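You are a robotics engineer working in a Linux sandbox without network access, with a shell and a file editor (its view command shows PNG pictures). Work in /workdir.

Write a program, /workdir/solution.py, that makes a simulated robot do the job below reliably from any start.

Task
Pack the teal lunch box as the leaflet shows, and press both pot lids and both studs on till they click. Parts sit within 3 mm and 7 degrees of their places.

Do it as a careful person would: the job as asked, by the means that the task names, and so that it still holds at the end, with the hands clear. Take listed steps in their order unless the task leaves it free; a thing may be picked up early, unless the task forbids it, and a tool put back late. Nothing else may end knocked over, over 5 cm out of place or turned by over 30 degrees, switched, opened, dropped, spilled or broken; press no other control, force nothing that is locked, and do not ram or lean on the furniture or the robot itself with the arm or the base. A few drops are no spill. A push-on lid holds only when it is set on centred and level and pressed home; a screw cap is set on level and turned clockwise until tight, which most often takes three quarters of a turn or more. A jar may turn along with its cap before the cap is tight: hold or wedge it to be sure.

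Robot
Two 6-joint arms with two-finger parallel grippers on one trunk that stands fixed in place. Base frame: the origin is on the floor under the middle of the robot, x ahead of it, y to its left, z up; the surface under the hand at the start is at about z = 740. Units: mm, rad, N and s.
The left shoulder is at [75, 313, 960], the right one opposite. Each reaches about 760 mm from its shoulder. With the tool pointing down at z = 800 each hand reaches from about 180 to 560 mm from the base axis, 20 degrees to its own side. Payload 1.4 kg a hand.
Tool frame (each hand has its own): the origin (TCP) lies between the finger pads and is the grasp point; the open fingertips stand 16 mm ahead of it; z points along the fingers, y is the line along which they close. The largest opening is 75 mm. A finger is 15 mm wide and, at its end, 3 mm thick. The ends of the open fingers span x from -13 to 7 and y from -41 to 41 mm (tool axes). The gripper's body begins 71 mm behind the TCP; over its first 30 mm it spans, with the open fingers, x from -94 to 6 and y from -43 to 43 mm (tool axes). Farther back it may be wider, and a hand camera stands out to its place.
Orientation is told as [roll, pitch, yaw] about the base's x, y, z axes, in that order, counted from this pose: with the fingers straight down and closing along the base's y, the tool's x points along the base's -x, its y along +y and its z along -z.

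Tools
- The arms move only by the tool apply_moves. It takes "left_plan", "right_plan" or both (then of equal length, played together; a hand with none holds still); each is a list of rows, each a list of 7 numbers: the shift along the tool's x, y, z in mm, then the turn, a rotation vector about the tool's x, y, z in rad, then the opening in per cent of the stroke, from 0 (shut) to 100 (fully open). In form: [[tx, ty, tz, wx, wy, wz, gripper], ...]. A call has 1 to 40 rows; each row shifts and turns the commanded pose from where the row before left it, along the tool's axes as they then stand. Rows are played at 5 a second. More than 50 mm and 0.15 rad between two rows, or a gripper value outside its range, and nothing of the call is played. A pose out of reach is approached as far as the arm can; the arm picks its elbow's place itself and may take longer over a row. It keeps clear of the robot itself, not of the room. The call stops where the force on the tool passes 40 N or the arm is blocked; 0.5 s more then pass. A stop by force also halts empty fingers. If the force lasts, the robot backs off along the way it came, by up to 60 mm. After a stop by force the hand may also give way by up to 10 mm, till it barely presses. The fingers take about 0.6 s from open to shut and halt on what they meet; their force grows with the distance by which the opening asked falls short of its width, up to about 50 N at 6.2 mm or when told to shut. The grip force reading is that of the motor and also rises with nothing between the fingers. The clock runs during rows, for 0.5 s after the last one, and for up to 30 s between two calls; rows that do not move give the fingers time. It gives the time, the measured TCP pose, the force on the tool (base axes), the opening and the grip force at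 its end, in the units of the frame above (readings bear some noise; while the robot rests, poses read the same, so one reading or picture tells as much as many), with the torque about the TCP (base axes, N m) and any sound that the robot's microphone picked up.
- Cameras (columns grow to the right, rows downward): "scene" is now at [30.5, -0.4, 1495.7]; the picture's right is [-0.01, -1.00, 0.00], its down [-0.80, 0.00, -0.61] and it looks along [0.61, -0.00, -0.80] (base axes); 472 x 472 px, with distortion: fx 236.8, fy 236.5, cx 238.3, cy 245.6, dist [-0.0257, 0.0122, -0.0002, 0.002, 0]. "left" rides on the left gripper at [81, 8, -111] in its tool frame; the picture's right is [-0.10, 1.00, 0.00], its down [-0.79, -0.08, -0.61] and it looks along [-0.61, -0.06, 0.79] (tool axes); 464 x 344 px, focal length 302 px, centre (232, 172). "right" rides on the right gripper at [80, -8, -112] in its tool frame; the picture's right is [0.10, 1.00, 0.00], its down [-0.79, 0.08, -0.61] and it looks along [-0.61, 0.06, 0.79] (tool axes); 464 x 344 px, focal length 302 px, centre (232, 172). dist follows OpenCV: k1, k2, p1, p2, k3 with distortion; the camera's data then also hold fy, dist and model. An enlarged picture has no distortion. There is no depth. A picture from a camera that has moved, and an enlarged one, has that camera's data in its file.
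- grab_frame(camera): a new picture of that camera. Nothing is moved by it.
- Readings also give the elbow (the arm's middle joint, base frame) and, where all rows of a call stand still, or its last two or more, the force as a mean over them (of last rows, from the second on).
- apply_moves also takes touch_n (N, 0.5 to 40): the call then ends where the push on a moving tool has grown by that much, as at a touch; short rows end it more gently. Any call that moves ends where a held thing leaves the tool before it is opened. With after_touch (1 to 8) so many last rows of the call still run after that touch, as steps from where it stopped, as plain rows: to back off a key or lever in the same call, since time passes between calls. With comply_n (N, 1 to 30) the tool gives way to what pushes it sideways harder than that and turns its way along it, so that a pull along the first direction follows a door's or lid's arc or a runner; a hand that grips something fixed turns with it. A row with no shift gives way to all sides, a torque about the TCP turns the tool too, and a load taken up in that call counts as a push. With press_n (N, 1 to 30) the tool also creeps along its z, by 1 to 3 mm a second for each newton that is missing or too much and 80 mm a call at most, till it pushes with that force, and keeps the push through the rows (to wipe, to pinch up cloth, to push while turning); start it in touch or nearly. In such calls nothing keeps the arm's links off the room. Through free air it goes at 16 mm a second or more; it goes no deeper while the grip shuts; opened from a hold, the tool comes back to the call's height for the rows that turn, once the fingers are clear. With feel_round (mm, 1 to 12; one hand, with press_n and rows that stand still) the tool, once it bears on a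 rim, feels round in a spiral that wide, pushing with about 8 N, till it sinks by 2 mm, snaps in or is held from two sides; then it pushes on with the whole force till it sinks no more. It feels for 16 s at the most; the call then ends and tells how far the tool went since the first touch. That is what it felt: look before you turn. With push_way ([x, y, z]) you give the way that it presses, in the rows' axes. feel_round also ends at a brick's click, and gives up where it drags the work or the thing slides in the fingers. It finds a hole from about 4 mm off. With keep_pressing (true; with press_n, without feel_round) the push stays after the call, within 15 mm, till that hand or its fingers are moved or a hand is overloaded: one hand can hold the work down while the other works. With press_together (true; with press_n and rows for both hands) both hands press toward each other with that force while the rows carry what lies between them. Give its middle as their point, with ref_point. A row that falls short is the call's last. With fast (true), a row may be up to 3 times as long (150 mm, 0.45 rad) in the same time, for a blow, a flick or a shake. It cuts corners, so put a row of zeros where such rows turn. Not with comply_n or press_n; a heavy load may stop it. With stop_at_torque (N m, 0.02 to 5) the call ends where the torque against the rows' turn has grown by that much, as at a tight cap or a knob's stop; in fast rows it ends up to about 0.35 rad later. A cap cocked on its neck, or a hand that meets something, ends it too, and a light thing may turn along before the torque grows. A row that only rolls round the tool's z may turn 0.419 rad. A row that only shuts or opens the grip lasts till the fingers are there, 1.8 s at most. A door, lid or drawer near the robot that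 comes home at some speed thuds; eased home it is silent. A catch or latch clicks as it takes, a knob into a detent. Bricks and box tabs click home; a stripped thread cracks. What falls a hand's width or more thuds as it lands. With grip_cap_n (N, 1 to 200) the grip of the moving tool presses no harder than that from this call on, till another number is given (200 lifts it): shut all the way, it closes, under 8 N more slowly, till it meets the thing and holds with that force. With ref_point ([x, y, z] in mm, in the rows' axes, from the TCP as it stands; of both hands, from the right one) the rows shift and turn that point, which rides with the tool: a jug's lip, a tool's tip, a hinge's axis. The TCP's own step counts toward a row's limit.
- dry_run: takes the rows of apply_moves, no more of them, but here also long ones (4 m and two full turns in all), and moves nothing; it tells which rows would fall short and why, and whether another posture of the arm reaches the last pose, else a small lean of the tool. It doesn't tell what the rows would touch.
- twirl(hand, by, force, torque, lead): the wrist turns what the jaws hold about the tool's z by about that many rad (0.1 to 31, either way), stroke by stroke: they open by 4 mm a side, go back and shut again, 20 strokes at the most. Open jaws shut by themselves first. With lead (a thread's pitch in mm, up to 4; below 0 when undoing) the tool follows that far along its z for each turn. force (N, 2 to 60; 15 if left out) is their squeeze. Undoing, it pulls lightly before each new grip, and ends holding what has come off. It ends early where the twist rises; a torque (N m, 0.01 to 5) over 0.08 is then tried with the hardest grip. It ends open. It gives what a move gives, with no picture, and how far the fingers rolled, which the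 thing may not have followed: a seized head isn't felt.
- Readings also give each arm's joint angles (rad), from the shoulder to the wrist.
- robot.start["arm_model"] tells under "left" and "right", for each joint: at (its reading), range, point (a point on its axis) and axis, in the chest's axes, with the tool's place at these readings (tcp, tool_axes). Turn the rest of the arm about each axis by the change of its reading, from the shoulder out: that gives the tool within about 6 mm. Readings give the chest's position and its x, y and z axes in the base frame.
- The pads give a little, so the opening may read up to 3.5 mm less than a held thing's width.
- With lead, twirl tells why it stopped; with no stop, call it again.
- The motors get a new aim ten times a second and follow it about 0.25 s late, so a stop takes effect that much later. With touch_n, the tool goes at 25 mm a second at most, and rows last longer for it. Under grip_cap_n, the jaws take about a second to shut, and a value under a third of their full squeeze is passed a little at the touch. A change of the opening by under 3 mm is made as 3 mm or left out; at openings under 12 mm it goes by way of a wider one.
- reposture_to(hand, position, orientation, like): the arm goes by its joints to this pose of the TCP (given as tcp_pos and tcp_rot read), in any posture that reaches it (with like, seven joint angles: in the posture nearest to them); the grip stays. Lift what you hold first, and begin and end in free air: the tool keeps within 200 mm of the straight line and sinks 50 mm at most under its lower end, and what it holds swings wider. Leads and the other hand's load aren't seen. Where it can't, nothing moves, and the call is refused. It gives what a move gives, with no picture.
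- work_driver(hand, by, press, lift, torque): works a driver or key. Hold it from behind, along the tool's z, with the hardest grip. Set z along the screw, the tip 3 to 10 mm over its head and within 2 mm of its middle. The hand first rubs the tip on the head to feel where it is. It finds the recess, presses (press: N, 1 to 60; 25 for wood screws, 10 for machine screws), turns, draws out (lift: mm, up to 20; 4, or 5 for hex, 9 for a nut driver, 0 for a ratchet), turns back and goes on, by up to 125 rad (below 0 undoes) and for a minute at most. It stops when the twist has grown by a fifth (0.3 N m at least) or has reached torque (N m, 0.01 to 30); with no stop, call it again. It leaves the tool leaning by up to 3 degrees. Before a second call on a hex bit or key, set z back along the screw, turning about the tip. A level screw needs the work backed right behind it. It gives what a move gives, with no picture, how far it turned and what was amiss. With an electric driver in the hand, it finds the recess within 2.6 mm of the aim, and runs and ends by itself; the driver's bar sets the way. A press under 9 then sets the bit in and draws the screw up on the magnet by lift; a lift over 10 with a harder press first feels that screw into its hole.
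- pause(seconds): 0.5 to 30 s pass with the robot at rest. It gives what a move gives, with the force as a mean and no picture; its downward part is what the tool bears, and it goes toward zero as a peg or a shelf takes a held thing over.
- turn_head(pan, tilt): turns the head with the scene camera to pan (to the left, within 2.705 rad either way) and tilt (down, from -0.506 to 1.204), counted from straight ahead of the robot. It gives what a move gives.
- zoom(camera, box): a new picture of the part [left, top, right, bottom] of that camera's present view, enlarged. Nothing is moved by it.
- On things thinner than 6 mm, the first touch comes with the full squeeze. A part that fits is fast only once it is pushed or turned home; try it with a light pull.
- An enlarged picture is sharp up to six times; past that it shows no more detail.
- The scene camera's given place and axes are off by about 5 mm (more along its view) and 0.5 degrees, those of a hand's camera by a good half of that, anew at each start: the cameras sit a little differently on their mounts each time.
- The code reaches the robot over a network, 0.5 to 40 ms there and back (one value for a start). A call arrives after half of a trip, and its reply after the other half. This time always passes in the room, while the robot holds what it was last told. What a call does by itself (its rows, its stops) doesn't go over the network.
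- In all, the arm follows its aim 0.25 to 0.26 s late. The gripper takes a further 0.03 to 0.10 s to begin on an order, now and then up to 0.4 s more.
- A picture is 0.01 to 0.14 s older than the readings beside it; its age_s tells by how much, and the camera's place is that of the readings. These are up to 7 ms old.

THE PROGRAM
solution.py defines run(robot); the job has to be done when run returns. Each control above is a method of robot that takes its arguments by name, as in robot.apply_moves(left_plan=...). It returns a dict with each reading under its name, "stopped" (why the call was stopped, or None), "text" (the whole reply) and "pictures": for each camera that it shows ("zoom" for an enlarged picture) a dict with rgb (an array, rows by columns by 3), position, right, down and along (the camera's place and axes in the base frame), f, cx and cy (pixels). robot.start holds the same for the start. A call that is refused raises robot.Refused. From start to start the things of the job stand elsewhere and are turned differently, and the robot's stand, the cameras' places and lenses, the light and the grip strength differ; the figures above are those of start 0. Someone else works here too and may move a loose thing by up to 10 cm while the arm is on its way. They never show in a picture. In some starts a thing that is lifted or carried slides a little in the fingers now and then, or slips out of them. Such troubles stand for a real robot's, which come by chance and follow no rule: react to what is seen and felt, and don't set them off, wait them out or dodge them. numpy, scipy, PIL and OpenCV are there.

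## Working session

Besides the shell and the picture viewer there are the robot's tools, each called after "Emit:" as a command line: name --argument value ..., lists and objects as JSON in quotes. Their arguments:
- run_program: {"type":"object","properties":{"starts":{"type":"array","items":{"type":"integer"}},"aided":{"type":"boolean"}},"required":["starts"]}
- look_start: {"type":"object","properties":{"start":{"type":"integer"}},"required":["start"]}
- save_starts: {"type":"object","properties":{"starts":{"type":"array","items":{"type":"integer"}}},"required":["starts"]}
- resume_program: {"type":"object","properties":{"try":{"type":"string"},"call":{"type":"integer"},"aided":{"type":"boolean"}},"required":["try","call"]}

Start 0 reads:
time: 0.0
left_tcp_pos: [231.1, 497.0, 988.4]
left_tcp_rot: [0.01, 0.0, 0.005]
left_ft_force: [-0.1, 0.4, 0.3]
left_ft_torque: [0.01, 0.0, 0.0]
left_gripper_width: 75.0
left_grasp_force: 0.1
left_joint angles: [-0.738, 0.068, 0.0, 1.721, 1.346, 1.578, -0.733]
left_elbow: [87.9, 326.1, 1223.0]
right_tcp_pos: [270.5, -43.9, 986.0]
right_tcp_rot: [0.004, -0.003, 0.002]
right_ft_force: [1.0, -1.0, -0.7]
right_ft_torque: [0.02, 0.02, 0.0]
right_gripper_width: 75.0
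right_grasp_force: 0.0
right_joint angles: [0.789, 0.34, 0.0, 1.4, 1.396, 1.573, 0.787]
right_elbow: [136.1, -222.9, 1209.0]
chest position: [0.1, 0.1, 959.9]
chest axes: [[1.0, -0.0004, 0.0], [0.0004, 1.0, 0.0], [0.0, 0.0, 1.0]]
head pan, tilt: [-0.005, 0.92]
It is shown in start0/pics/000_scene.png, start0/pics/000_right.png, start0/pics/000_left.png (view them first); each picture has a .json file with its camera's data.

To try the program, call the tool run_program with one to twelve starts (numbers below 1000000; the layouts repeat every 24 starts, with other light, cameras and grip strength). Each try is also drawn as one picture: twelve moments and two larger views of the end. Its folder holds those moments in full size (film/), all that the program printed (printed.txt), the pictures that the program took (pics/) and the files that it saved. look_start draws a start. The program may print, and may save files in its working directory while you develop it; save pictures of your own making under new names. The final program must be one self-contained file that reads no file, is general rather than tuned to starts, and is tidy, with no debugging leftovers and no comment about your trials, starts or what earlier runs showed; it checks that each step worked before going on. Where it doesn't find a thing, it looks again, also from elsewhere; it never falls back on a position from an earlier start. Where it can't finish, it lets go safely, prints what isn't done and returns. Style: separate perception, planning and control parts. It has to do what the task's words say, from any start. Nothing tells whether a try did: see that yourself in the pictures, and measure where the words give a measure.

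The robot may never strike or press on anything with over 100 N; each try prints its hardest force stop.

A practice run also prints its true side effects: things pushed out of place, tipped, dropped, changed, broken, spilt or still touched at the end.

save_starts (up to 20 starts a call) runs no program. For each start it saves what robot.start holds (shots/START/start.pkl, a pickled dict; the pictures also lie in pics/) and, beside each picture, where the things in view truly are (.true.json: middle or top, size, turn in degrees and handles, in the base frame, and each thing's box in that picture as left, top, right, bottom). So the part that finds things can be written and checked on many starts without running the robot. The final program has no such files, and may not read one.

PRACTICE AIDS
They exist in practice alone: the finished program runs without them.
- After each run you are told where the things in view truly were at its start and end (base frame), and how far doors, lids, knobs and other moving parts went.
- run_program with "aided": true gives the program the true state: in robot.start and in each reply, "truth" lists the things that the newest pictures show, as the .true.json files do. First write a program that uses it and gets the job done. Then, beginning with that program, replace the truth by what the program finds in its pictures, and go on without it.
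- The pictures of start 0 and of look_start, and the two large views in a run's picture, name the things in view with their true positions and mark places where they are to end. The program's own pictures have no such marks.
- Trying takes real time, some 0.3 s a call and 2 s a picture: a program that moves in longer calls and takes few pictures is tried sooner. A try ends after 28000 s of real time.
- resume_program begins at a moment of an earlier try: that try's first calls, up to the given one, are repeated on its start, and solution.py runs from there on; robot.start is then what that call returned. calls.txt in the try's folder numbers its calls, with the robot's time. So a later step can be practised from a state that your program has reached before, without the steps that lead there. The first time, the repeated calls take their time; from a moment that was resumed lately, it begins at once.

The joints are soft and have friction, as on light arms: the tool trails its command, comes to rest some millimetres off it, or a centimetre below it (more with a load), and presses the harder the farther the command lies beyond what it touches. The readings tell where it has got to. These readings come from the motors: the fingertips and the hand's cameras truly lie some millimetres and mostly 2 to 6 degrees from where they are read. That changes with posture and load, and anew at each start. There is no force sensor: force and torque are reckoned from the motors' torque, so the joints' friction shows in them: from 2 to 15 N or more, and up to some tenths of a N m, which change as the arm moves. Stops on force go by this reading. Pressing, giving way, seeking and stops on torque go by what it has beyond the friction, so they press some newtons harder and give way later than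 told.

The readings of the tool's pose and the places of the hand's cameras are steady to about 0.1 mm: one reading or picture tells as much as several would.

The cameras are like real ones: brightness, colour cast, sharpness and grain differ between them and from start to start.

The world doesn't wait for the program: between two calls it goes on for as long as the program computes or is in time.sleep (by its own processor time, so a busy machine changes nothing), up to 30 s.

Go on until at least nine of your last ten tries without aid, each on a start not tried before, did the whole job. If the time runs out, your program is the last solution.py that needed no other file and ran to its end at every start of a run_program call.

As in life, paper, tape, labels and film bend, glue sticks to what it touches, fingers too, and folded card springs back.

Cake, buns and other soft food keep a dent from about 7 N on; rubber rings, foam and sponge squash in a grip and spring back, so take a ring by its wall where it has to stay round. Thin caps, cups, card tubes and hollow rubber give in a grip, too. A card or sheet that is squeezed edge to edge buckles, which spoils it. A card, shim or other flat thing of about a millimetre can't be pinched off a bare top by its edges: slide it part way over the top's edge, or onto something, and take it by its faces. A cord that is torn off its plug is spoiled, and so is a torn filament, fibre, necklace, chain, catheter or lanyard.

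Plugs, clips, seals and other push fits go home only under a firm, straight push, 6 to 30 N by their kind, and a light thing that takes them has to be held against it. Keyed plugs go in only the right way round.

```bash
cd /workdir; ls -laR . | head -50; cat start0/pics/*.json; nproc; free -g; python3 -c "import cv2, scipy, numpy; print(cv2.__version__, scipy.__version__, numpy.__version__)"; python3 --version; pip list 2>/dev/null
```

```text
.:
total 16
drwxr-xr-x  4 agent agent 4096 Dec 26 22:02 .
drwxr-xr-x 22 root  root  4096 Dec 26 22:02 ..
drwxr-xr-x  2 agent agent 4096 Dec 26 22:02 pics
drwxr-xr-x  3 agent agent 4096 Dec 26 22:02 start0

./pics:
total 8
drwxr-xr-x 2 agent agent 4096 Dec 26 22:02 .
drwxr-xr-x 4 agent agent 4096 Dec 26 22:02 ..

./start0:
total 12
drwxr-xr-x 3 agent agent 4096 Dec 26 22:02 .
drwxr-xr-x 4 agent agent 4096 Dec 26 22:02 ..
drwxr-xr-x 2 agent agent 4096 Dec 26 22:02 pics

./start0/pics:
total 808
drwxr-xr-x 2 agent agent   4096 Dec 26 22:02 .
drwxr-xr-x 3 agent agent   4096 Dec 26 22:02 ..
-rw-r--r-- 1 agent agent    195 Jan  1  1970 000_left.json
-rw-r--r-- 1 agent agent 211414 Jan  1  1970 000_left.png
-rw-r--r-- 1 agent agent    195 Jan  1  1970 000_right.json
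-rw-r--r-- 1 agent agent 228888 Jan  1  1970 000_right.png
-rw-r--r-- 1 agent agent    269 Jan  1  1970 000_scene.json
-rw-r--r-- 1 agent agent 360964 Jan  1  1970 000_scene.png
{"position": [149.8, 503.6, 1098.3], "right": [0.0913, 0.9957, 0.011], "down": [0.7869, -0.0789, 0.612], "along": [0.6103, -0.0473, -0.7908], "f": 301.5, "cx": 232.0, "cy": 172.0, "age_s": 0.103}{"position": [189.8, -52.0, 1096.9], "right": [-0.0996, 0.995, 0.0035], "down": [0.7835, 0.0763, 0.6167], "along": [0.6133, 0.0642, -0.7872], "f": 301.5, "cx": 232.0, "cy": 172.0, "age_s": 0.106}{"position": [30.5, -0.4, 1495.7], "right": [-0.0051, -1.0, 0.0], "down": [-0.7958, 0.004, -0.6055], "along": [0.6055, -0.0031, -0.7958], "f": 236.8, "cx": 238.3, "cy": 245.6, "fy": 236.5, "dist": [-0.0257, 0.0122, -0.0002, 0.002, 0], "model": "radial", "age_s": 0.098}2
               total        used        free      shared  buff/cache   available
Mem:               3           0           3           0           0           3
Swap:              0           0           0
4.12.0 1.16.1 2.3.5
Python 3.13.15
```

View /workdir/start0/pics/000_scene.png

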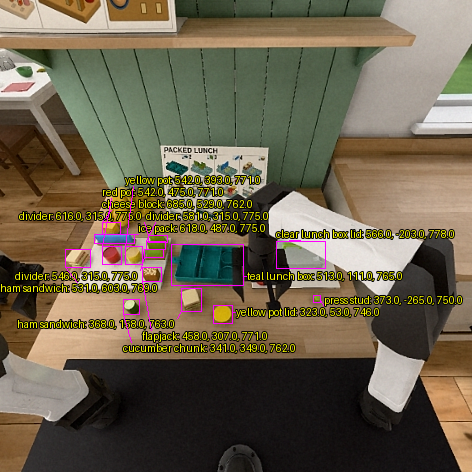

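View /workdir/start0/pics/000_right.png

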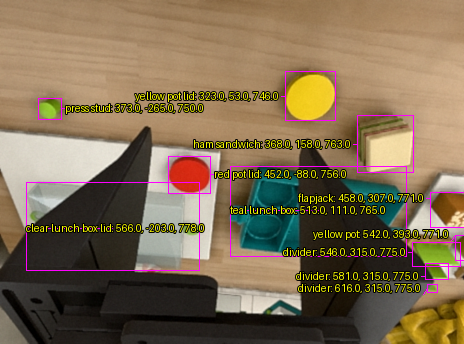

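View /workdir/start0/pics/000_left.png

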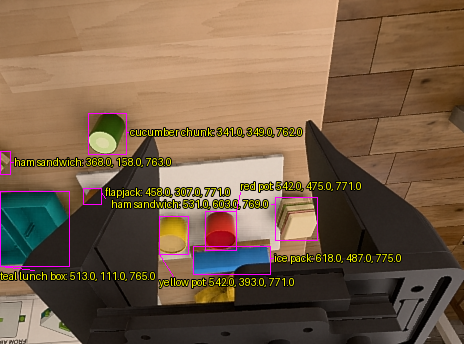

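Emit:
save_starts --starts '[0,1,2,3,4,5,6,7,8,9,10,11]'

```text
shots/0: start.pkl, pics/000_scene.true.json, pics/000_right.true.json, pics/000_left.true.json
shots/1: start.pkl, pics/000_scene.true.json, pics/000_right.true.json, pics/000_left.true.json
shots/2: start.pkl, pics/000_scene.true.json, pics/000_right.true.json, pics/000_left.true.json
shots/3: start.pkl, pics/000_scene.true.json, pics/000_right.true.json, pics/000_left.true.json
shots/4: start.pkl, pics/000_scene.true.json, pics/000_right.true.json, pics/000_left.true.json
shots/5: start.pkl, pics/000_scene.true.json, pics/000_right.true.json, pics/000_left.true.json
shots/6: start.pkl, pics/000_scene.true.json, pics/000_right.true.json, pics/000_left.true.json
shots/7: start.pkl, pics/000_scene.true.json, pics/000_right.true.json, pics/000_left.true.json
shots/8: start.pkl, pics/000_scene.true.json, pics/000_right.true.json, pics/000_left.true.json
shots/9: start.pkl, pics/000_scene.true.json, pics/000_right.true.json, pics/000_left.true.json
shots/10: start.pkl, pics/000_scene.true.json, pics/000_right.true.json, pics/000_left.true.json
shots/11: start.pkl, pics/000_scene.true.json, pics/000_right.true.json, pics/000_left.true.json
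```

```bash
cd /workdir; cat > solution.py <<'EOF'
import numpy as np
def run(robot):
    s = robot.start
    for k,v in s.items():
        if k not in ('pictures',):
            print(k, ':', v)
    print([m for m in dir(robot) if not m.startswith('_')])
    r = robot.zoom(camera='scene', box=[155,135,275,215])
    print(r['text'])
    print({k:v for k,v in r['pictures']['zoom'].items() if k!='rgb'}, r['pictures']['zoom']['rgb'].shape)
    r = robot.zoom(camera='scene', box=[50,200,170,320])
    r = robot.zoom(camera='scene', box=[150,220,270,340])
    r = robot.zoom(camera='scene', box=[240,210,360,330])
    r = robot.zoom(camera='scene', box=[0,0,200,60])
    r = robot.turn_head(pan=0, tilt=0.3)
    print(r['text'])
EOF
```

```text
(no output)
```

Emit:
run_program --starts '[0]' --aided true

```text
start 0: the program ran to its end; ended at 2 s after 6 calls; force stops 0; side effects: none; picture: runs/002_start0/film.png
truly, at the start (base frame, mm): teal lunch box middle [513.0, 111.0, 765.0], turned -93.0 degrees; ice pack middle [618.0, 487.0, 775.0], turned -90.0 degrees; divider middle [546.0, 315.0, 775.0], turned -90.0 degrees; divider middle [581.0, 315.0, 775.0], turned -90.0 degrees; divider middle [616.0, 315.0, 775.0], turned -90.0 degrees; ham sandwich middle [531.0, 603.0, 769.0], turned 77.0 degrees; ham sandwich middle [368.0, 158.0, 763.0], turned -69.0 degrees; cheese block middle [685.0, 529.0, 762.0], turned 81.0 degrees; flapjack middle [458.0, 307.0, 771.0], turned -90.0 degrees; cucumber chunk middle [341.0, 349.0, 762.0], turned 36.0 degrees; red pot middle [542.0, 475.0, 771.0], turned -90.0 degrees; yellow pot middle [542.0, 393.0, 771.0], turned -90.0 degrees; clear lunch box lid middle [566.0, -203.0, 778.0], turned -90.0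 degrees; red pot lid middle [452.0, -88.0, 756.0], turned -90.0 degrees; yellow pot lid middle [323.0, 53.0, 746.0], turned -1.0 degrees; press stud middle [373.0, -265.0, 750.0], turned -69.0 degrees
truly, at the end (base frame, mm): teal lunch box middle [513.0, 111.0, 765.0], turned -93.0 degrees; ice pack middle [618.0, 487.0, 775.0], turned -90.0 degrees; divider middle [546.0, 315.0, 775.0], turned -90.0 degrees; divider middle [581.0, 315.0, 775.0], turned -90.0 degrees; divider middle [616.0, 315.0, 775.0], turned -90.0 degrees; ham sandwich middle [531.0, 603.0, 769.0], turned 77.0 degrees; ham sandwich middle [368.0, 158.0, 763.0], turned -69.0 degrees; cheese block middle [685.0, 529.0, 762.0], turned 81.0 degrees; flapjack middle [458.0, 307.0, 771.0], turned -90.0 degrees; cucumber chunk middle [341.0, 349.0, 762.0], turned 36.0 degrees; red pot middle [542.0, 475.0, 771.0], turned -90.0 degrees; yellow pot middle [542.0, 393.0, 771.0], turned -90.0 degrees; clear lunch box lid middle [566.0, -203.0, 778.0], turned -90.0 degrees; red pot lid middle [452.0, -88.0, 756.0], turned -90.0 degrees; yellow pot lid middle [323.0, 53.0, 746.0], turned -1.0 degrees; press stud middle [373.0, -265.0, 750.0], turned -69.0 degrees
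, 0.06894, 0.0, 1.72159, 1.34478, 1.57848, -0.73217], 'range': [[-2.58309, 3.01942], [-1.53589, 2.05949], [0.0, 0.0], [0.03491, 3.05433], [-1.53589, 1.53589], [0.03491, 3.10669], [-2.05949, 2.05949]], 'point': [[60.0, 300.0, -40.9], [74.8, 313.4, 0.0], [74.8, 313.4, 0.0], [88.3, 325.7, 263.4], [274.8, 495.4, 268.5], [304.3, 522.3, 194.8], [275.1, 496.1, 159.3]], 'axis': [[0.0, 0.0, -1.0], [-0.673, 0.7397, 0.0], [0.0, 0.0, 0.0], [-0.673, 0.7397, 0.0], [-0.673, 0.7397, 0.0], [0.7397, 0.6729, 0.0063], [0.0005, -0.0099, 1.0]], 'slides': [False, False, False, False, False, False, False], 'tcp': [231.0, 497.1, 28.3], 'tool_axes': [[-1.0, -0.006, 0.0004], [-0.006, 0.9999, 0.0099], [-0.0005, 0.0099, -1.0]]}, 'right': {'at': [0.78924, 0.34121, 0.0, 1.39975, 1.39574, 1.57167, 0.78732], 'range': [[-2.58309, 3.01942], [-1.53589, 2.05949], [0.0, 0.0], [0.03491, 3.05433], [-1.53589, 1.53589], [0.03491, 3.10669], [-2.05949, 2.05949]], 'point': [[60.0, -300.0, -40.9], [74.1, -285.8, 0.0], [74.1, -285.8, 0.0], [136.3, -223.1, 248.8], [313.5, -44.5, 266.4], [341.6, -16.2, 192.6], [313.9, -44.1, 157.1]], 'axis': [[0.0, 0.0, 1.0], [-0.7099, 0.7043, 0.0], [0.0, 0.0, 0.0], [-0.7099, 0.7043, 0.0], [-0.7099, 0.7043, 0.0], [-0.7043, -0.7099, -0.0049], [0.0041, 0.0029, -1.0]], 'slides': [False, False, False, False, False, False, False], 'tcp': [270.5, -43.8, 26.0], 'tool_axes': [[-1.0, -0.0019, -0.0041], [-0.0019, 1.0, 0.0029], [0.0041, 0.0029, -1.0]]}}
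['Refused', 'start']
3.90 times; it has an f, cx and cy of its own
{'position': array([ 3.0600e+01, -4.0000e-01,  1.4957e+03]), 'right': array([-0.0049, -1.    ,  0.    ]), 'down': array([-0.7958,  0.0039, -0.6055]), 'along': array([ 0.6055, -0.0029, -0.7958]), 'f': 924.3, 'cx': 328.4, 'cy': 513.8, 'age_s': 0.085} (472, 472, 3)
time: 1.5
left_tcp_pos: [230.9, 497.1, 988.4]
left_tcp_rot: [0.01, 0.0, 0.005]
left_ft_force: [-0.1, -0.5, -0.4]
left_ft_torque: [0.01, 0.0, 0.02]
left_gripper_width: 75.0
left_grasp_force: 0.1
left_joint angles: [-0.738, 0.07, 0.0, 1.721, 1.346, 1.58, -0.733]
left_elbow: [87.9, 326.1, 1223.0]
right_tcp_pos: [270.5, -43.8, 986.0]
right_tcp_rot: [0.004, -0.003, 0.002]
right_ft_force: [-1.0, -0.6, 0.3]
right_ft_torque: [0.0, 0.02, 0.02]
right_gripper_width: 75.0
right_grasp_force: 0.1
right_joint angles: [0.789, 0.34, 0.0, 1.4, 1.396, 1.573, 0.787]
right_elbow: [136.1, -222.9, 1209.0]
chest position: [0.1, 0.1, 959.9]
chest axes: [[1.0, 0.0, 0.0], [0.0, 1.0, 0.0], [0.0, 0.0, 1.0]]
head pan, tilt: [-0.002, 0.3]
```

```bash
cd /workdir; ls -R runs | head -50; head -c 6000 runs/002_start0/printed.txt; cat runs/002_start0/calls.txt; cat shots/0/pics/000_scene.true.json
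```

```text
runs:
002_start0

runs/002_start0:
calls.txt
film
film.png
pics
printed.txt
solution.py

runs/002_start0/film:
00_0s.png
01_0s.png
02_0s.png
03_0s.png
04_0s.png
05_0s.png
06_2s.png
07_2s.png
08_2s.png
09_2s.png
10_2s.png
11_2s.png

runs/002_start0/pics:
000_left.json
000_left.png
000_right.json
000_right.png
000_scene.json
000_scene.png
001_zoom.json
001_zoom.png
002_zoom.json
002_zoom.png
003_zoom.json
003_zoom.png
004_zoom.json
004_zoom.png
005_zoom.json
005_zoom.png
stopped : None
text : time: 0.0
left_tcp_pos: [231.1, 497.0, 988.4]
left_tcp_rot: [0.01, 0.0, 0.005]
left_ft_force: [-0.1, 0.4, 0.3]
left_ft_torque: [0.01, 0.0, 0.0]
left_gripper_width: 75.0
left_grasp_force: 0.1
left_joint angles: [-0.738, 0.068, 0.0, 1.721, 1.346, 1.578, -0.733]
left_elbow: [87.9, 326.1, 1223.0]
right_tcp_pos: [270.5, -43.9, 986.0]
right_tcp_rot: [0.004, -0.003, 0.002]
right_ft_force: [1.0, -1.0, -0.7]
right_ft_torque: [0.02, 0.02, 0.0]
right_gripper_width: 75.0
right_grasp_force: 0.0
right_joint angles: [0.789, 0.34, 0.0, 1.4, 1.396, 1.573, 0.787]
right_elbow: [136.1, -222.9, 1209.0]
chest position: [0.1, 0.1, 959.9]
chest axes: [[1.0, -0.0004, 0.0], [0.0004, 1.0, 0.0], [0.0, 0.0, 1.0]]
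head pan, tilt: [-0.005, 0.92]
time : 0.0
left_tcp_pos : [231.1, 497.0, 988.4]
left_tcp_rot : [0.01, 0.0, 0.005]
left_ft_force : [-0.1, 0.4, 0.3]
left_ft_torque : [0.01, 0.0, 0.0]
left_gripper_width : 75.0
left_grasp_force : 0.1
left_joint angles : [-0.738, 0.068, 0.0, 1.721, 1.346, 1.578, -0.733]
left_elbow : [87.9, 326.1, 1223.0]
right_tcp_pos : [270.5, -43.9, 986.0]
right_tcp_rot : [0.004, -0.003, 0.002]
right_ft_force : [1.0, -1.0, -0.7]
right_ft_torque : [0.02, 0.02, 0.0]
right_gripper_width : 75.0
right_grasp_force : 0.0
right_joint angles : [0.789, 0.34, 0.0, 1.4, 1.396, 1.573, 0.787]
right_elbow : [136.1, -222.9, 1209.0]
chest position : [0.1, 0.1, 959.9]
chest axes : [[1.0, -0.0004, 0.0], [0.0004, 1.0, 0.0], [0.0, 0.0, 1.0]]
head pan, tilt : [-0.005, 0.92]
truth : [{'name': 'teal lunch box', 'centre': [513.0, 111.0, 765.0], 'size': [270.0, 146.0, 50.0], 'yaw': -93.0, 'tilt': 0, 'foot_top_z': [740.0, 790.0]}, {'name': 'ice pack', 'centre': [618.0, 487.0, 775.0], 'size': [138.0, 15.0, 50.0], 'yaw': -90.0, 'tilt': 0, 'foot_top_z': [750.0, 800.0]}, {'name': 'divider', 'centre': [546.0, 315.0, 775.0], 'size': [61.0, 3.0, 50.0], 'yaw': -90.0, 'tilt': 3, 'foot_top_z': [750.0, 800.0]}, {'name': 'divider', 'centre': [581.0, 315.0, 775.0], 'size': [61.0, 3.0, 50.0], 'yaw': -90.0, 'tilt': 3, 'foot_top_z': [750.0, 800.0]}, {'name': 'divider', 'centre': [616.0, 315.0, 775.0], 'size': [61.0, 3.0, 50.0], 'yaw': -90.0, 'tilt': 3, 'foot_top_z': [750.0, 800.0]}, {'name': 'ham sandwich', 'centre': [531.0, 603.0, 769.0], 'size': [52.0, 52.0, 46.0], 'yaw': 77.0, 'tilt': 12, 'foot_top_z': [740.0, 798.0]}, {'name': 'ham sandwich', 'centre': [368.0, 158.0, 763.0], 'size': [52.0, 52.0, 46.0], 'yaw': -69.0, 'tilt': 0, 'foot_top_z': [740.0, 786.0]}, {'name': 'cheese block', 'centre': [685.0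, 529.0, 762.0], 'size': [48.0, 32.0, 44.0], 'yaw': 81.0, 'tilt': 0, 'foot_top_z': [740.0, 784.0]}, {'name': 'flapjack', 'centre': [458.0, 307.0, 771.0], 'size': [48.0, 32.0, 43.0], 'yaw': -90.0, 'tilt': 0, 'foot_top_z': [750.0, 793.0]}, {'name': 'cucumber chunk', 'centre': [341.0, 349.0, 762.0], 'size': [35.0, 35.0, 44.0], 'yaw': 36.0, 'tilt': 0, 'foot_top_z': [740.0, 784.0]}, {'name': 'red pot', 'centre': [542.0, 475.0, 771.0], 'size': [52.0, 52.0, 42.0], 'yaw': -90.0, 'tilt': 0, 'foot_top_z': [750.0, 792.0]}, {'name': 'yellow pot', 'centre': [542.0, 393.0, 771.0], 'size': [52.0, 52.0, 42.0], 'yaw': -90.0, 'tilt': 0, 'foot_top_z': [750.0, 792.0]}, {'name': 'clear lunch box lid', 'centre': [566.0, -203.0, 778.0], 'size': [268.0, 146.0, 56.0], 'yaw': -90.0, 'tilt': 0, 'foot_top_z': [750.0, 806.0]}, {'name': 'red pot lid', 'centre': [452.0, -88.0, 756.0], 'size': [58.0, 58.0, 12.0], 'yaw': -90.0, 'tilt': 0, 'foot_top_z': [750.0, 762.0]}, {'name': 'yellow pot lid', 'centre': [323.0, 53.0, 746.0], 'size': [58.0, 58.0, 12.0], 'yaw': -1.0, 'tilt': 0, 'foot_top_z': [740.0, 752.0]}, {'name': 'press stud', 'centre': [373.0, -265.0, 750.0], 'size': [21.0, 21.0, 20.0], 'yaw': -69.0, 'tilt': 0, 'foot_top_z': [740.0, 760.0]}]
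arm_model : {'left': {'at': [-0.73827, 0.06894, 0.0, 1.72159, 1.34478, 1.57848, -0.73217], 'range': [[-2.58309, 3.01942], [-1.53589, 2.05949], [0.0, 0.0], [0.03491, 3.05433], [-1.53589, 1.53589], [0.03491, 3.10669], [-2.05949, 2.05949]], 'point': [[60.0, 300.0, -40.9], [74.8, 313.4, 0.0], [74.8, 313.4, 0.0], [88.3, 325.7, 263.4], [274.8, 495.4, 268.5], [304.3, 522.3, 194.8], [275.1, 496.1, 159.3]], 'axis': [[0.0, 0.0, -1.0], [-0.673, 0.7397, 0.0], [0.0, 0.0, 0.0], [-0.673, 0.7397, 0.0], [-0.673, 0.7397, 0.0], [0.7397, 0.6729, 0.0063], [0.0005, -0.0099, 1.0]], 'slides': [False, False, False, False, False, False, False], 'tcp': [231.0, 497.1, 28.3], 'tool_axes': [[-1.0, -0.006, 0.0004], [-0.006, 0.9999, 0.0099], [-0.0005, 0.0099, -1.0]]}, 'right': {'at': [0.78924, 0.34121, 0.0, 1.39975, 1.39574, 1.57167, 0.78732], 'range': [[-2.58309, 3.01942], [-1.53589, 2.05949], [0.0, 0.0], [0.03491, 3.05433], [-1.53589, 1.53589], [0.03491, 3.10669], [-2.05949, 2.05949]], 'point': [[60.0, -300.0, -40.9], [74.1, -285.8, 0.0], [74.1, -285.8, 0.0], [136.3, -223.1, 248.8], [313.5, -44.5, 266.4], [341.6, -16.2, 192.6], [313.9, -44.1, 157.1]], 'axis': [[0.0, 0.0, 1.0], [-0.7099, 0.7043, 0.0], [0.0, 0.0, 0.0], [-0.7099, 0.7043, 0.0], [-0.7099, 0.7043, 0.0], [-0.7043, -0.7099, -0.0049], [0.0041, 0.0029, -1.0]], 'slides': [False, False, False, False, False, False, False], 'tcp': [270.5, -43.8, 26.0], 'tool_axes': [[-1.0, -0.0019, -0.0041], [-0.0019, 1.0, 0.0029], [0.0041, 0.0029, -1.0]]}}
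['Refused', 'start']
3.90 times; it has an f, cx and cy of its own
{'position': array([ 3.0600e+01, -4.0000e-01,  1.4957e+03]), 'right': array([-0.0049, -1.    ,  0.    ]), 'down': array([-0.7958,  0.0039, -0.6055]), 'along': array([ 0.6055, -0.0029, -0.7958]), 'f': 924.3, 'cx': 328.4, 'cy': 513.8, 'age_s': 0.085} (472, 472, 3)
time: 1.5
left_tcp_pos: [230.9, 497.1, 988.4]
left_tcp_rot: [0.01, 0.0, 0.005]
left_ft_force: [-0.1, -0.5, -0.4]
left_ft_torque: [0.01, 0.0, 0.02]
left_gripper_width: 75.0
left_grasp_force: 0.1
left_joint angles: [-0.738, 0.07, 0.0, 1.721, 1.346, 1.58, -0.733]
left_elbow: [87.9, 326.1, 1223.0]
right_tcp_pos: [270.5, -43.8, 986.0]
right_tcp_rot: [0.004, -0.003, 0.002]
right_ft_force: [-1.0, -0.6, 0.3]
right_ft_torque: [0.0, 01 0.0 s zoom
2 0.0 s zoom
3 0.1 s zoom
4 0.1 s zoom
5 0.1 s zoom
6 1.5 s turn_head
{"time_s": 0.0, "things": [{"name": "teal lunch box", "centre": [513.0, 111.0, 765.0], "size": [270.0, 146.0, 50.0], "yaw": -93.0, "tilt": 0, "foot_top_z": [740.0, 790.0], "box": [171, 244, 243, 285]}, {"name": "ice pack", "centre": [618.0, 487.0, 775.0], "size": [138.0, 15.0, 50.0], "yaw": -90.0, "tilt": 0, "foot_top_z": [750.0, 800.0], "box": [94, 234, 134, 243]}, {"name": "divider", "centre": [546.0, 315.0, 775.0], "size": [61.0, 3.0, 50.0], "yaw": -90.0, "tilt": 3, "foot_top_z": [750.0, 800.0], "box": [144, 249, 163, 257]}, {"name": "divider", "centre": [581.0, 315.0, 775.0], "size": [61.0, 3.0, 50.0], "yaw": -90.0, "tilt": 3, "foot_top_z": [750.0, 800.0], "box": [146, 241, 165, 249]}, {"name": "divider", "centre": [616.0, 315.0, 775.0], "size": [61.0, 3.0, 50.0], "yaw": -90.0, "tilt": 3, "foot_top_z": [750.0, 800.0], "box": [148, 235, 167, 242]}, {"name": "ham sandwich", "centre": [531.0, 603.0, 769.0], "size": [52.0, 52.0, 46.0], "yaw": 77.0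, "tilt": 12, "foot_top_z": [740.0, 798.0], "box": [65, 249, 90, 267]}, {"name": "ham sandwich", "centre": [368.0, 158.0, 763.0], "size": [52.0, 52.0, 46.0], "yaw": -69.0, "tilt": 0, "foot_top_z": [740.0, 786.0], "box": [181, 288, 201, 311]}, {"name": "cheese block", "centre": [685.0, 529.0, 762.0], "size": [48.0, 32.0, 44.0], "yaw": 81.0, "tilt": 0, "foot_top_z": [740.0, 784.0], "box": [102, 222, 120, 234]}, {"name": "flapjack", "centre": [458.0, 307.0, 771.0], "size": [48.0, 32.0, 43.0], "yaw": -90.0, "tilt": 0, "foot_top_z": [750.0, 793.0], "box": [142, 267, 161, 281]}, {"name": "cucumber chunk", "centre": [341.0, 349.0, 762.0], "size": [35.0, 35.0, 44.0], "yaw": 36.0, "tilt": 0, "foot_top_z": [740.0, 784.0], "box": [123, 299, 139, 314]}, {"name": "red pot", "centre": [542.0, 475.0, 771.0], "size": [52.0, 52.0, 42.0], "yaw": -90.0, "tilt": 0, "foot_top_z": [750.0, 792.0], "box": [102, 246, 121, 264]}, {"name": "yellow pot", "centre": [542.0, 393.0, 771.0], "size": [52.0, 52.0, 42.0], "yaw": -90.0, "tilt": 0, "foot_top_z": [750.0, 792.0], "box": [125, 246, 142, 264]}, {"name": "clear lunch box lid", "centre": [566.0, -203.0, 778.0], "size": [268.0, 146.0, 56.0], "yaw": -90.0, "tilt": 0, "foot_top_z": [750.0, 806.0], "box": [276, 241, 325, 268]}, {"name": "red pot lid", "centre": [452.0, -88.0, 756.0], "size": [58.0, 58.0, 12.0], "yaw": -90.0, "tilt": 0, "foot_top_z": [750.0, 762.0]}, {"name": "yellow pot lid", "centre": [323.0, 53.0, 746.0], "size": [58.0, 58.0, 12.0], "yaw": -1.0, "tilt": 0, "foot_top_z": [740.0, 752.0], "box": [213, 305, 232, 323]}, {"name": "press stud", "centre": [373.0, -265.0, 750.0], "size": [21.0, 21.0, 20.0], "yaw": -69.0, "tilt": 0, "foot_top_z": [740.0, 760.0], "box": [313, 295, 320, 302]}]}
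```

View /workdir/runs/002_start0/film.png

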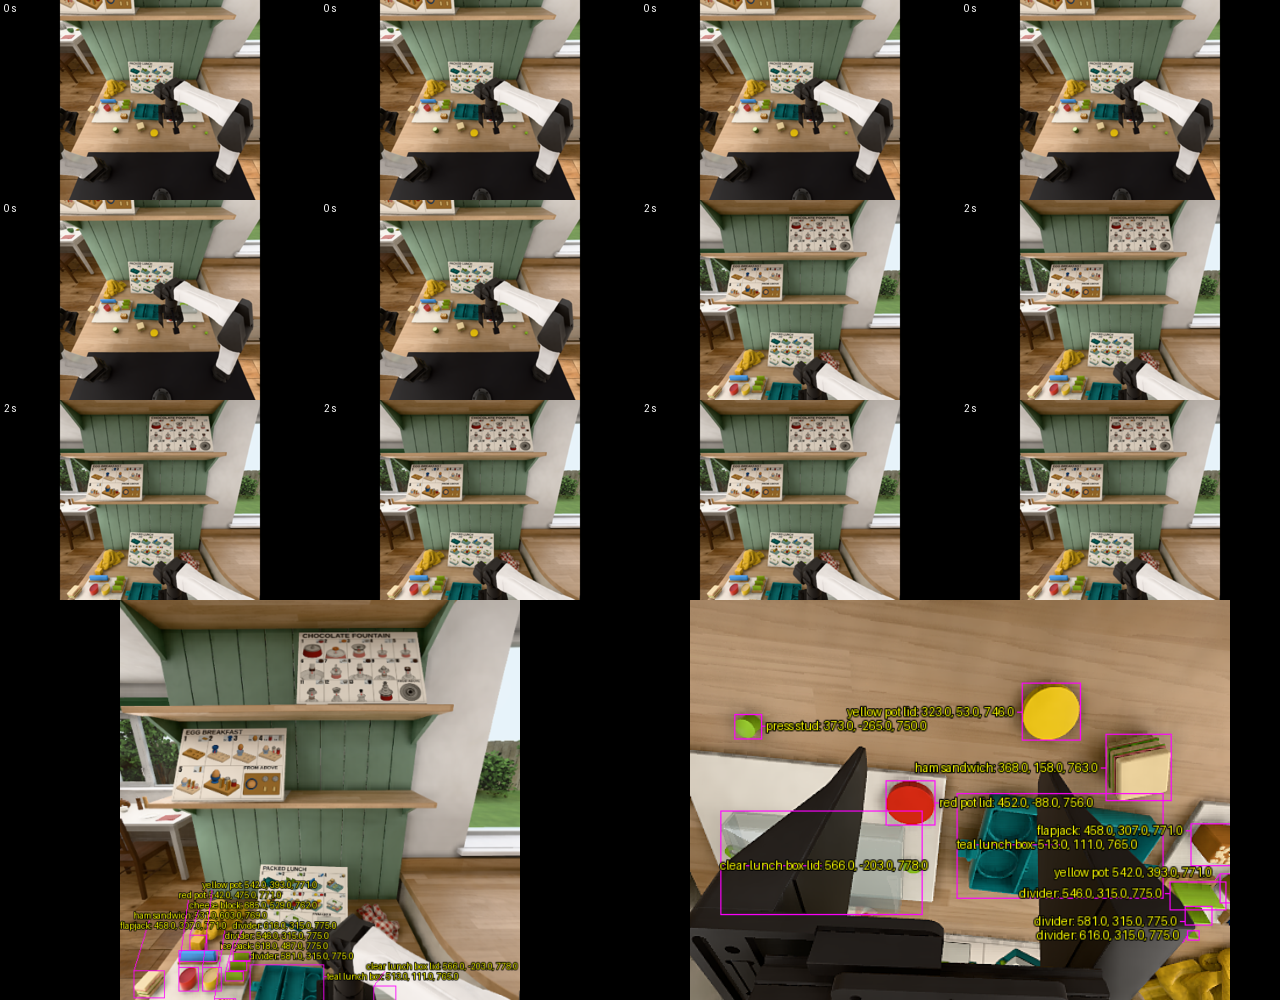

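```bash
cd /workdir; cat > solution.py <<'EOF'
import numpy as np
def run(robot):
    r = robot.apply_moves(right_plan=[[10,-45,0,0,0,0,100]]*10)
    print(r['text'])
    print(list(r.keys()), list(r['pictures'].keys()))
    r = robot.zoom(camera='scene', box=[155,135,275,215])
    r = robot.zoom(camera='scene', box=[155,140,215,200])
    r = robot.zoom(camera='scene', box=[210,140,270,200])
    r = robot.zoom(camera='scene', box=[155,165,215,225])
    r = robot.zoom(camera='scene', box=[210,165,270,225])
    r = robot.zoom(camera='scene', box=[50,200,170,320])
    r = robot.zoom(camera='scene', box=[165,225,250,310])
    r = robot.zoom(camera='scene', box=[240,210,360,330])
EOF
```

```text
(no output)
```

Emit:
run_program --starts '[0]'

```text
start 0: the program ran to its end; ended at 3 s after 9 calls; force stops 0; side effects: none; picture: runs/003_start0/film.png
truly, at the start (base frame, mm): teal lunch box middle [513.0, 111.0, 765.0], turned -93.0 degrees; ice pack middle [618.0, 487.0, 775.0], turned -90.0 degrees; divider middle [546.0, 315.0, 775.0], turned -90.0 degrees; divider middle [581.0, 315.0, 775.0], turned -90.0 degrees; divider middle [616.0, 315.0, 775.0], turned -90.0 degrees; ham sandwich middle [531.0, 603.0, 769.0], turned 77.0 degrees; ham sandwich middle [368.0, 158.0, 763.0], turned -69.0 degrees; cheese block middle [685.0, 529.0, 762.0], turned 81.0 degrees; flapjack middle [458.0, 307.0, 771.0], turned -90.0 degrees; cucumber chunk middle [341.0, 349.0, 762.0], turned 36.0 degrees; red pot middle [542.0, 475.0, 771.0], turned -90.0 degrees; yellow pot middle [542.0, 393.0, 771.0], turned -90.0 degrees; clear lunch box lid middle [566.0, -203.0, 778.0], turned -90.0 degrees; red pot lid middle [452.0, -88.0, 756.0], turned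 -90.0 degrees; yellow pot lid middle [323.0, 53.0, 746.0], turned -1.0 degrees; press stud middle [373.0, -265.0, 750.0], turned -69.0 degrees
truly, at the end (base frame, mm): teal lunch box middle [513.0, 111.0, 765.0], turned -93.0 degrees; ice pack middle [618.0, 487.0, 775.0], turned -90.0 degrees; divider middle [546.0, 315.0, 775.0], turned -90.0 degrees; divider middle [581.0, 315.0, 775.0], turned -90.0 degrees; divider middle [616.0, 315.0, 775.0], turned -90.0 degrees; ham sandwich middle [531.0, 603.0, 769.0], turned 77.0 degrees; ham sandwich middle [368.0, 158.0, 763.0], turned -69.0 degrees; cheese block middle [685.0, 529.0, 762.0], turned 81.0 degrees; flapjack middle [458.0, 307.0, 771.0], turned -90.0 degrees; cucumber chunk middle [341.0, 349.0, 762.0], turned 36.0 degrees; red pot middle [542.0, 475.0, 771.0], turned -90.0 degrees; yellow pot middle [542.0, 393.0, 771.0], turned -90.0 degrees; clear lunch box lid middle [566.0, -203.0, 778.0], turned -90.0 degrees; red pot lid middle [452.0, -88.0, 756.0], turned -90.0 degrees; yellow pot lid middle [323.0, 53.0, 746.0], turned -1.0 degrees; press stud middle [373.0, -265.0, 750.0], turned -69.0 degrees
time: 2.5
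left_tcp_pos: [231.1, 497.0, 988.4]
left_tcp_rot: [0.01, 0.0, 0.005]
left_ft_force: [-0.4, -0.7, -0.5]
left_ft_torque: [0.01, 0.0, 0.02]
left_gripper_width: 75.0
left_grasp_force: 0.1
left_joint angles: [-0.738, 0.07, 0.0, 1.721, 1.346, 1.58, -0.733]
left_elbow: [87.9, 326.1, 1223.0]
right_tcp_pos: [169.4, -493.8, 984.3]
right_tcp_rot: [0.0, 0.002, -0.002]
right_ft_force: [-1.9, 2.8, -2.6]
right_ft_torque: [-0.01, 0.05, -0.06]
right_gripper_width: 75.0
right_grasp_force: 0.0
right_joint angles: [-0.899, -0.094, 0.0, 1.899, 1.337, 1.573, -0.899]
right_elbow: [57.0, -295.9, 1222.9]
right joints allow a turn about the tool's z of: [3.142, -1.047]
chest position: [0.1, 0.1, 959.9]
chest axes: [[1.0, 0.0, 0.0], [0.0, 1.0, 0.0], [0.0, 0.0, 1.0]]
head pan, tilt: [-0.005, 0.92]
['stopped', 'text', 'time', 'left_tcp_pos', 'left_tcp_rot', 'left_ft_force', 'left_ft_torque', 'left_gripper_width', 'left_grasp_force', 'left_joint angles', 'left_elbow', 'right_tcp_pos', 'right_tcp_rot', 'right_ft_force', 'right_ft_torque', 'right_gripper_width', 'right_grasp_force', 'right_joint angles', 'right_elbow', "right joints allow a turn about the tool's z of", 'chest position', 'chest axes', 'head pan, tilt', 'pictures'] []
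```

```bash
cd /workdir; mkdir -p tmp; cat > mont.py <<'EOF'
import sys, cv2, numpy as np
def mont(files, out, cols=2, scale=1.0):
    ims=[cv2.imread(f) if isinstance(f,str) else f for f in files]
    ims=[cv2.resize(i,None,fx=scale,fy=scale,interpolation=cv2.INTER_CUBIC if scale>1 else cv2.INTER_AREA) for i in ims]
    h=max(i.shape[0] for i in ims); w=max(i.shape[1] for i in ims)
    rows=(len(ims)+cols-1)//cols
    M=np.zeros((rows*h,cols*w,3),np.uint8)
    for k,i in enumerate(ims):
        M[(k//cols)*h:(k//cols)*h+i.shape[0],(k%cols)*w:(k%cols)*w+i.shape[1]]=i
    cv2.imwrite(out,M)
if __name__=='__main__':
    mont(sys.argv[4:], sys.argv[1], int(sys.argv[2]), float(sys.argv[3]))
EOF
ls runs/003_start0/pics; python3 mont.py tmp/a.png 2 1.3 runs/003_start0/pics/00{2,3,4,5}_zoom.png;  python3 mont.py tmp/b.png 2 1.2 runs/003_start0/pics/00{1,6,7,8}_zoom.png
```

```text
000_left.json
000_left.png
000_right.json
000_right.png
000_scene.json
000_scene.png
002_zoom.json
002_zoom.png
003_zoom.json
003_zoom.png
004_zoom.json
004_zoom.png
005_zoom.json
005_zoom.png
006_zoom.json
006_zoom.png
007_zoom.json
007_zoom.png
008_zoom.json
008_zoom.png
009_zoom.json
009_zoom.png[ WARN:0@0.007] global loadsave.cpp:275 findDecoder imread_('runs/003_start0/pics/001_zoom.png'): can't open/read file: check file path/integrity
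Traceback (most recent call last):
  File "/workdir/mont.py", line 12, in <module>
    mont(sys.argv[4:], sys.argv[1], int(sys.argv[2]), float(sys.argv[3]))
    ~~~~^^^^^^^^^^^^^^^^^^^^^^^^^^^^^^^^^^^^^^^^^^^^^^^^^^^^^^^^^^^^^^^^^
  File "/workdir/mont.py", line 4, in mont
    ims=[cv2.resize(i,None,fx=scale,fy=scale,interpolation=cv2.INTER_CUBIC if scale>1 else cv2.INTER_AREA) for i in ims]
         ~~~~~~~~~~^^^^^^^^^^^^^^^^^^^^^^^^^^^^^^^^^^^^^^^^^^^^^^^^^^^^^^^^^^^^^^^^^^^^^^^^^^^^^^^^^^^^^^^
cv2.error: OpenCV(4.12.0) /io/opencv/modules/imgproc/src/resize.cpp:4208: error: (-215:Assertion failed) !ssize.empty() in function 'resize'
```

View /workdir/tmp/a.png

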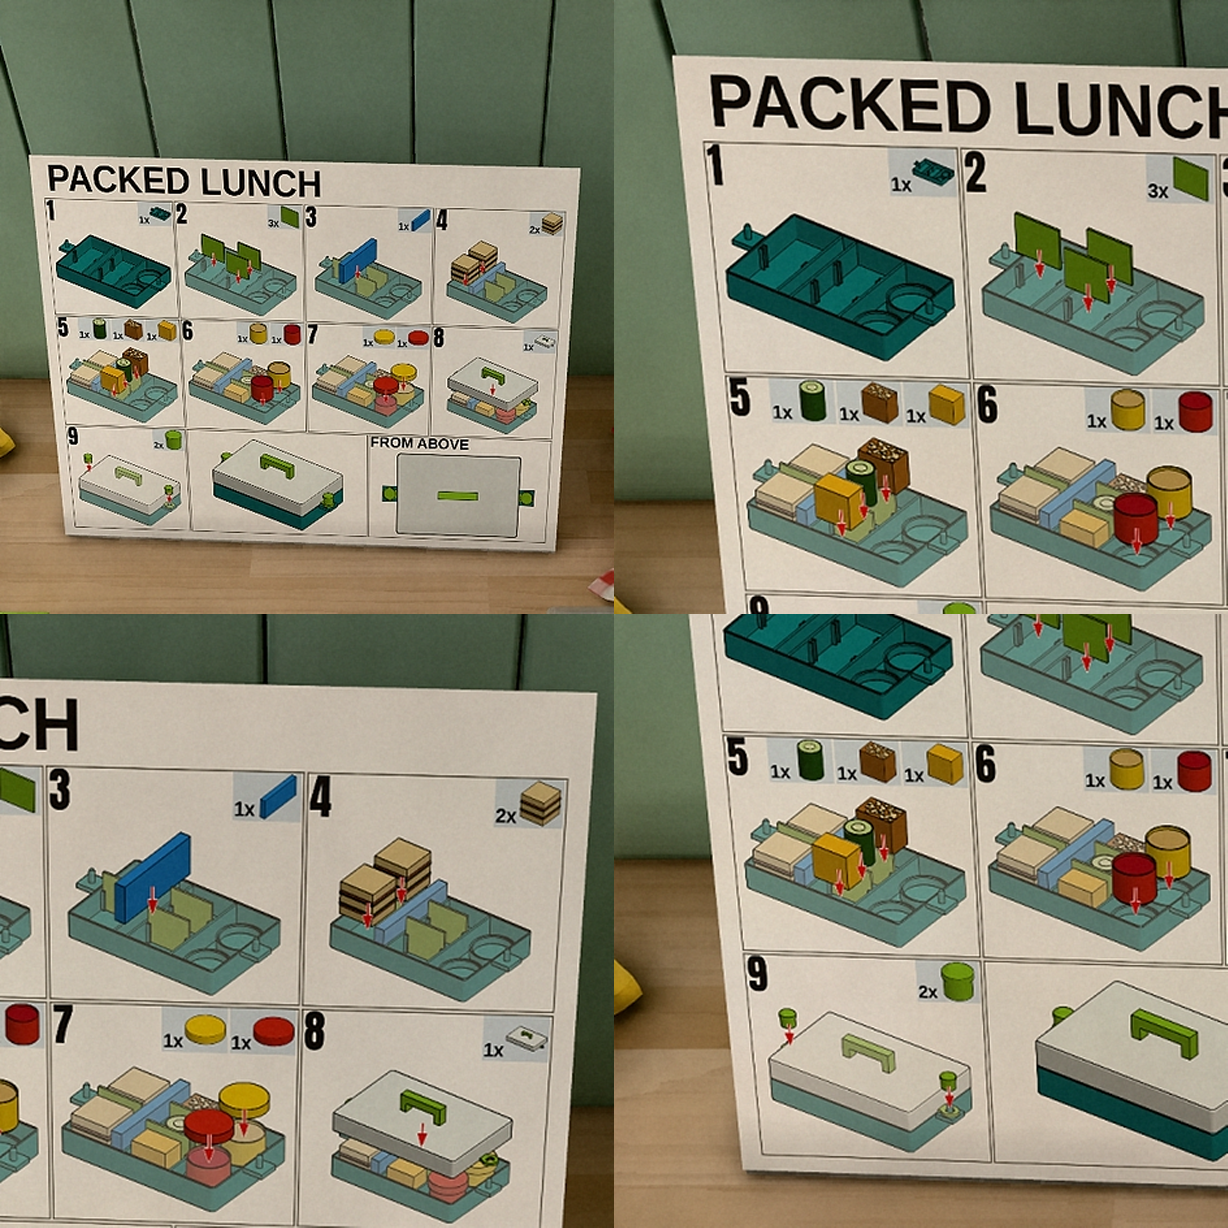

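View /workdir/tmp/b.png

```text
The path /workdir/tmp/b.png does not exist. Please provide a valid path.
```

```bash
cd /workdir; python3 mont.py tmp/b.png 2 1.3 runs/003_start0/pics/00{6,7,8,9}_zoom.png; python3 mont.py tmp/c.png 4 0.8 shots/{0,1,2,3,4,5,6,7,8,9,10,11}/pics/000_scene.png
```

```text
(no output)
```

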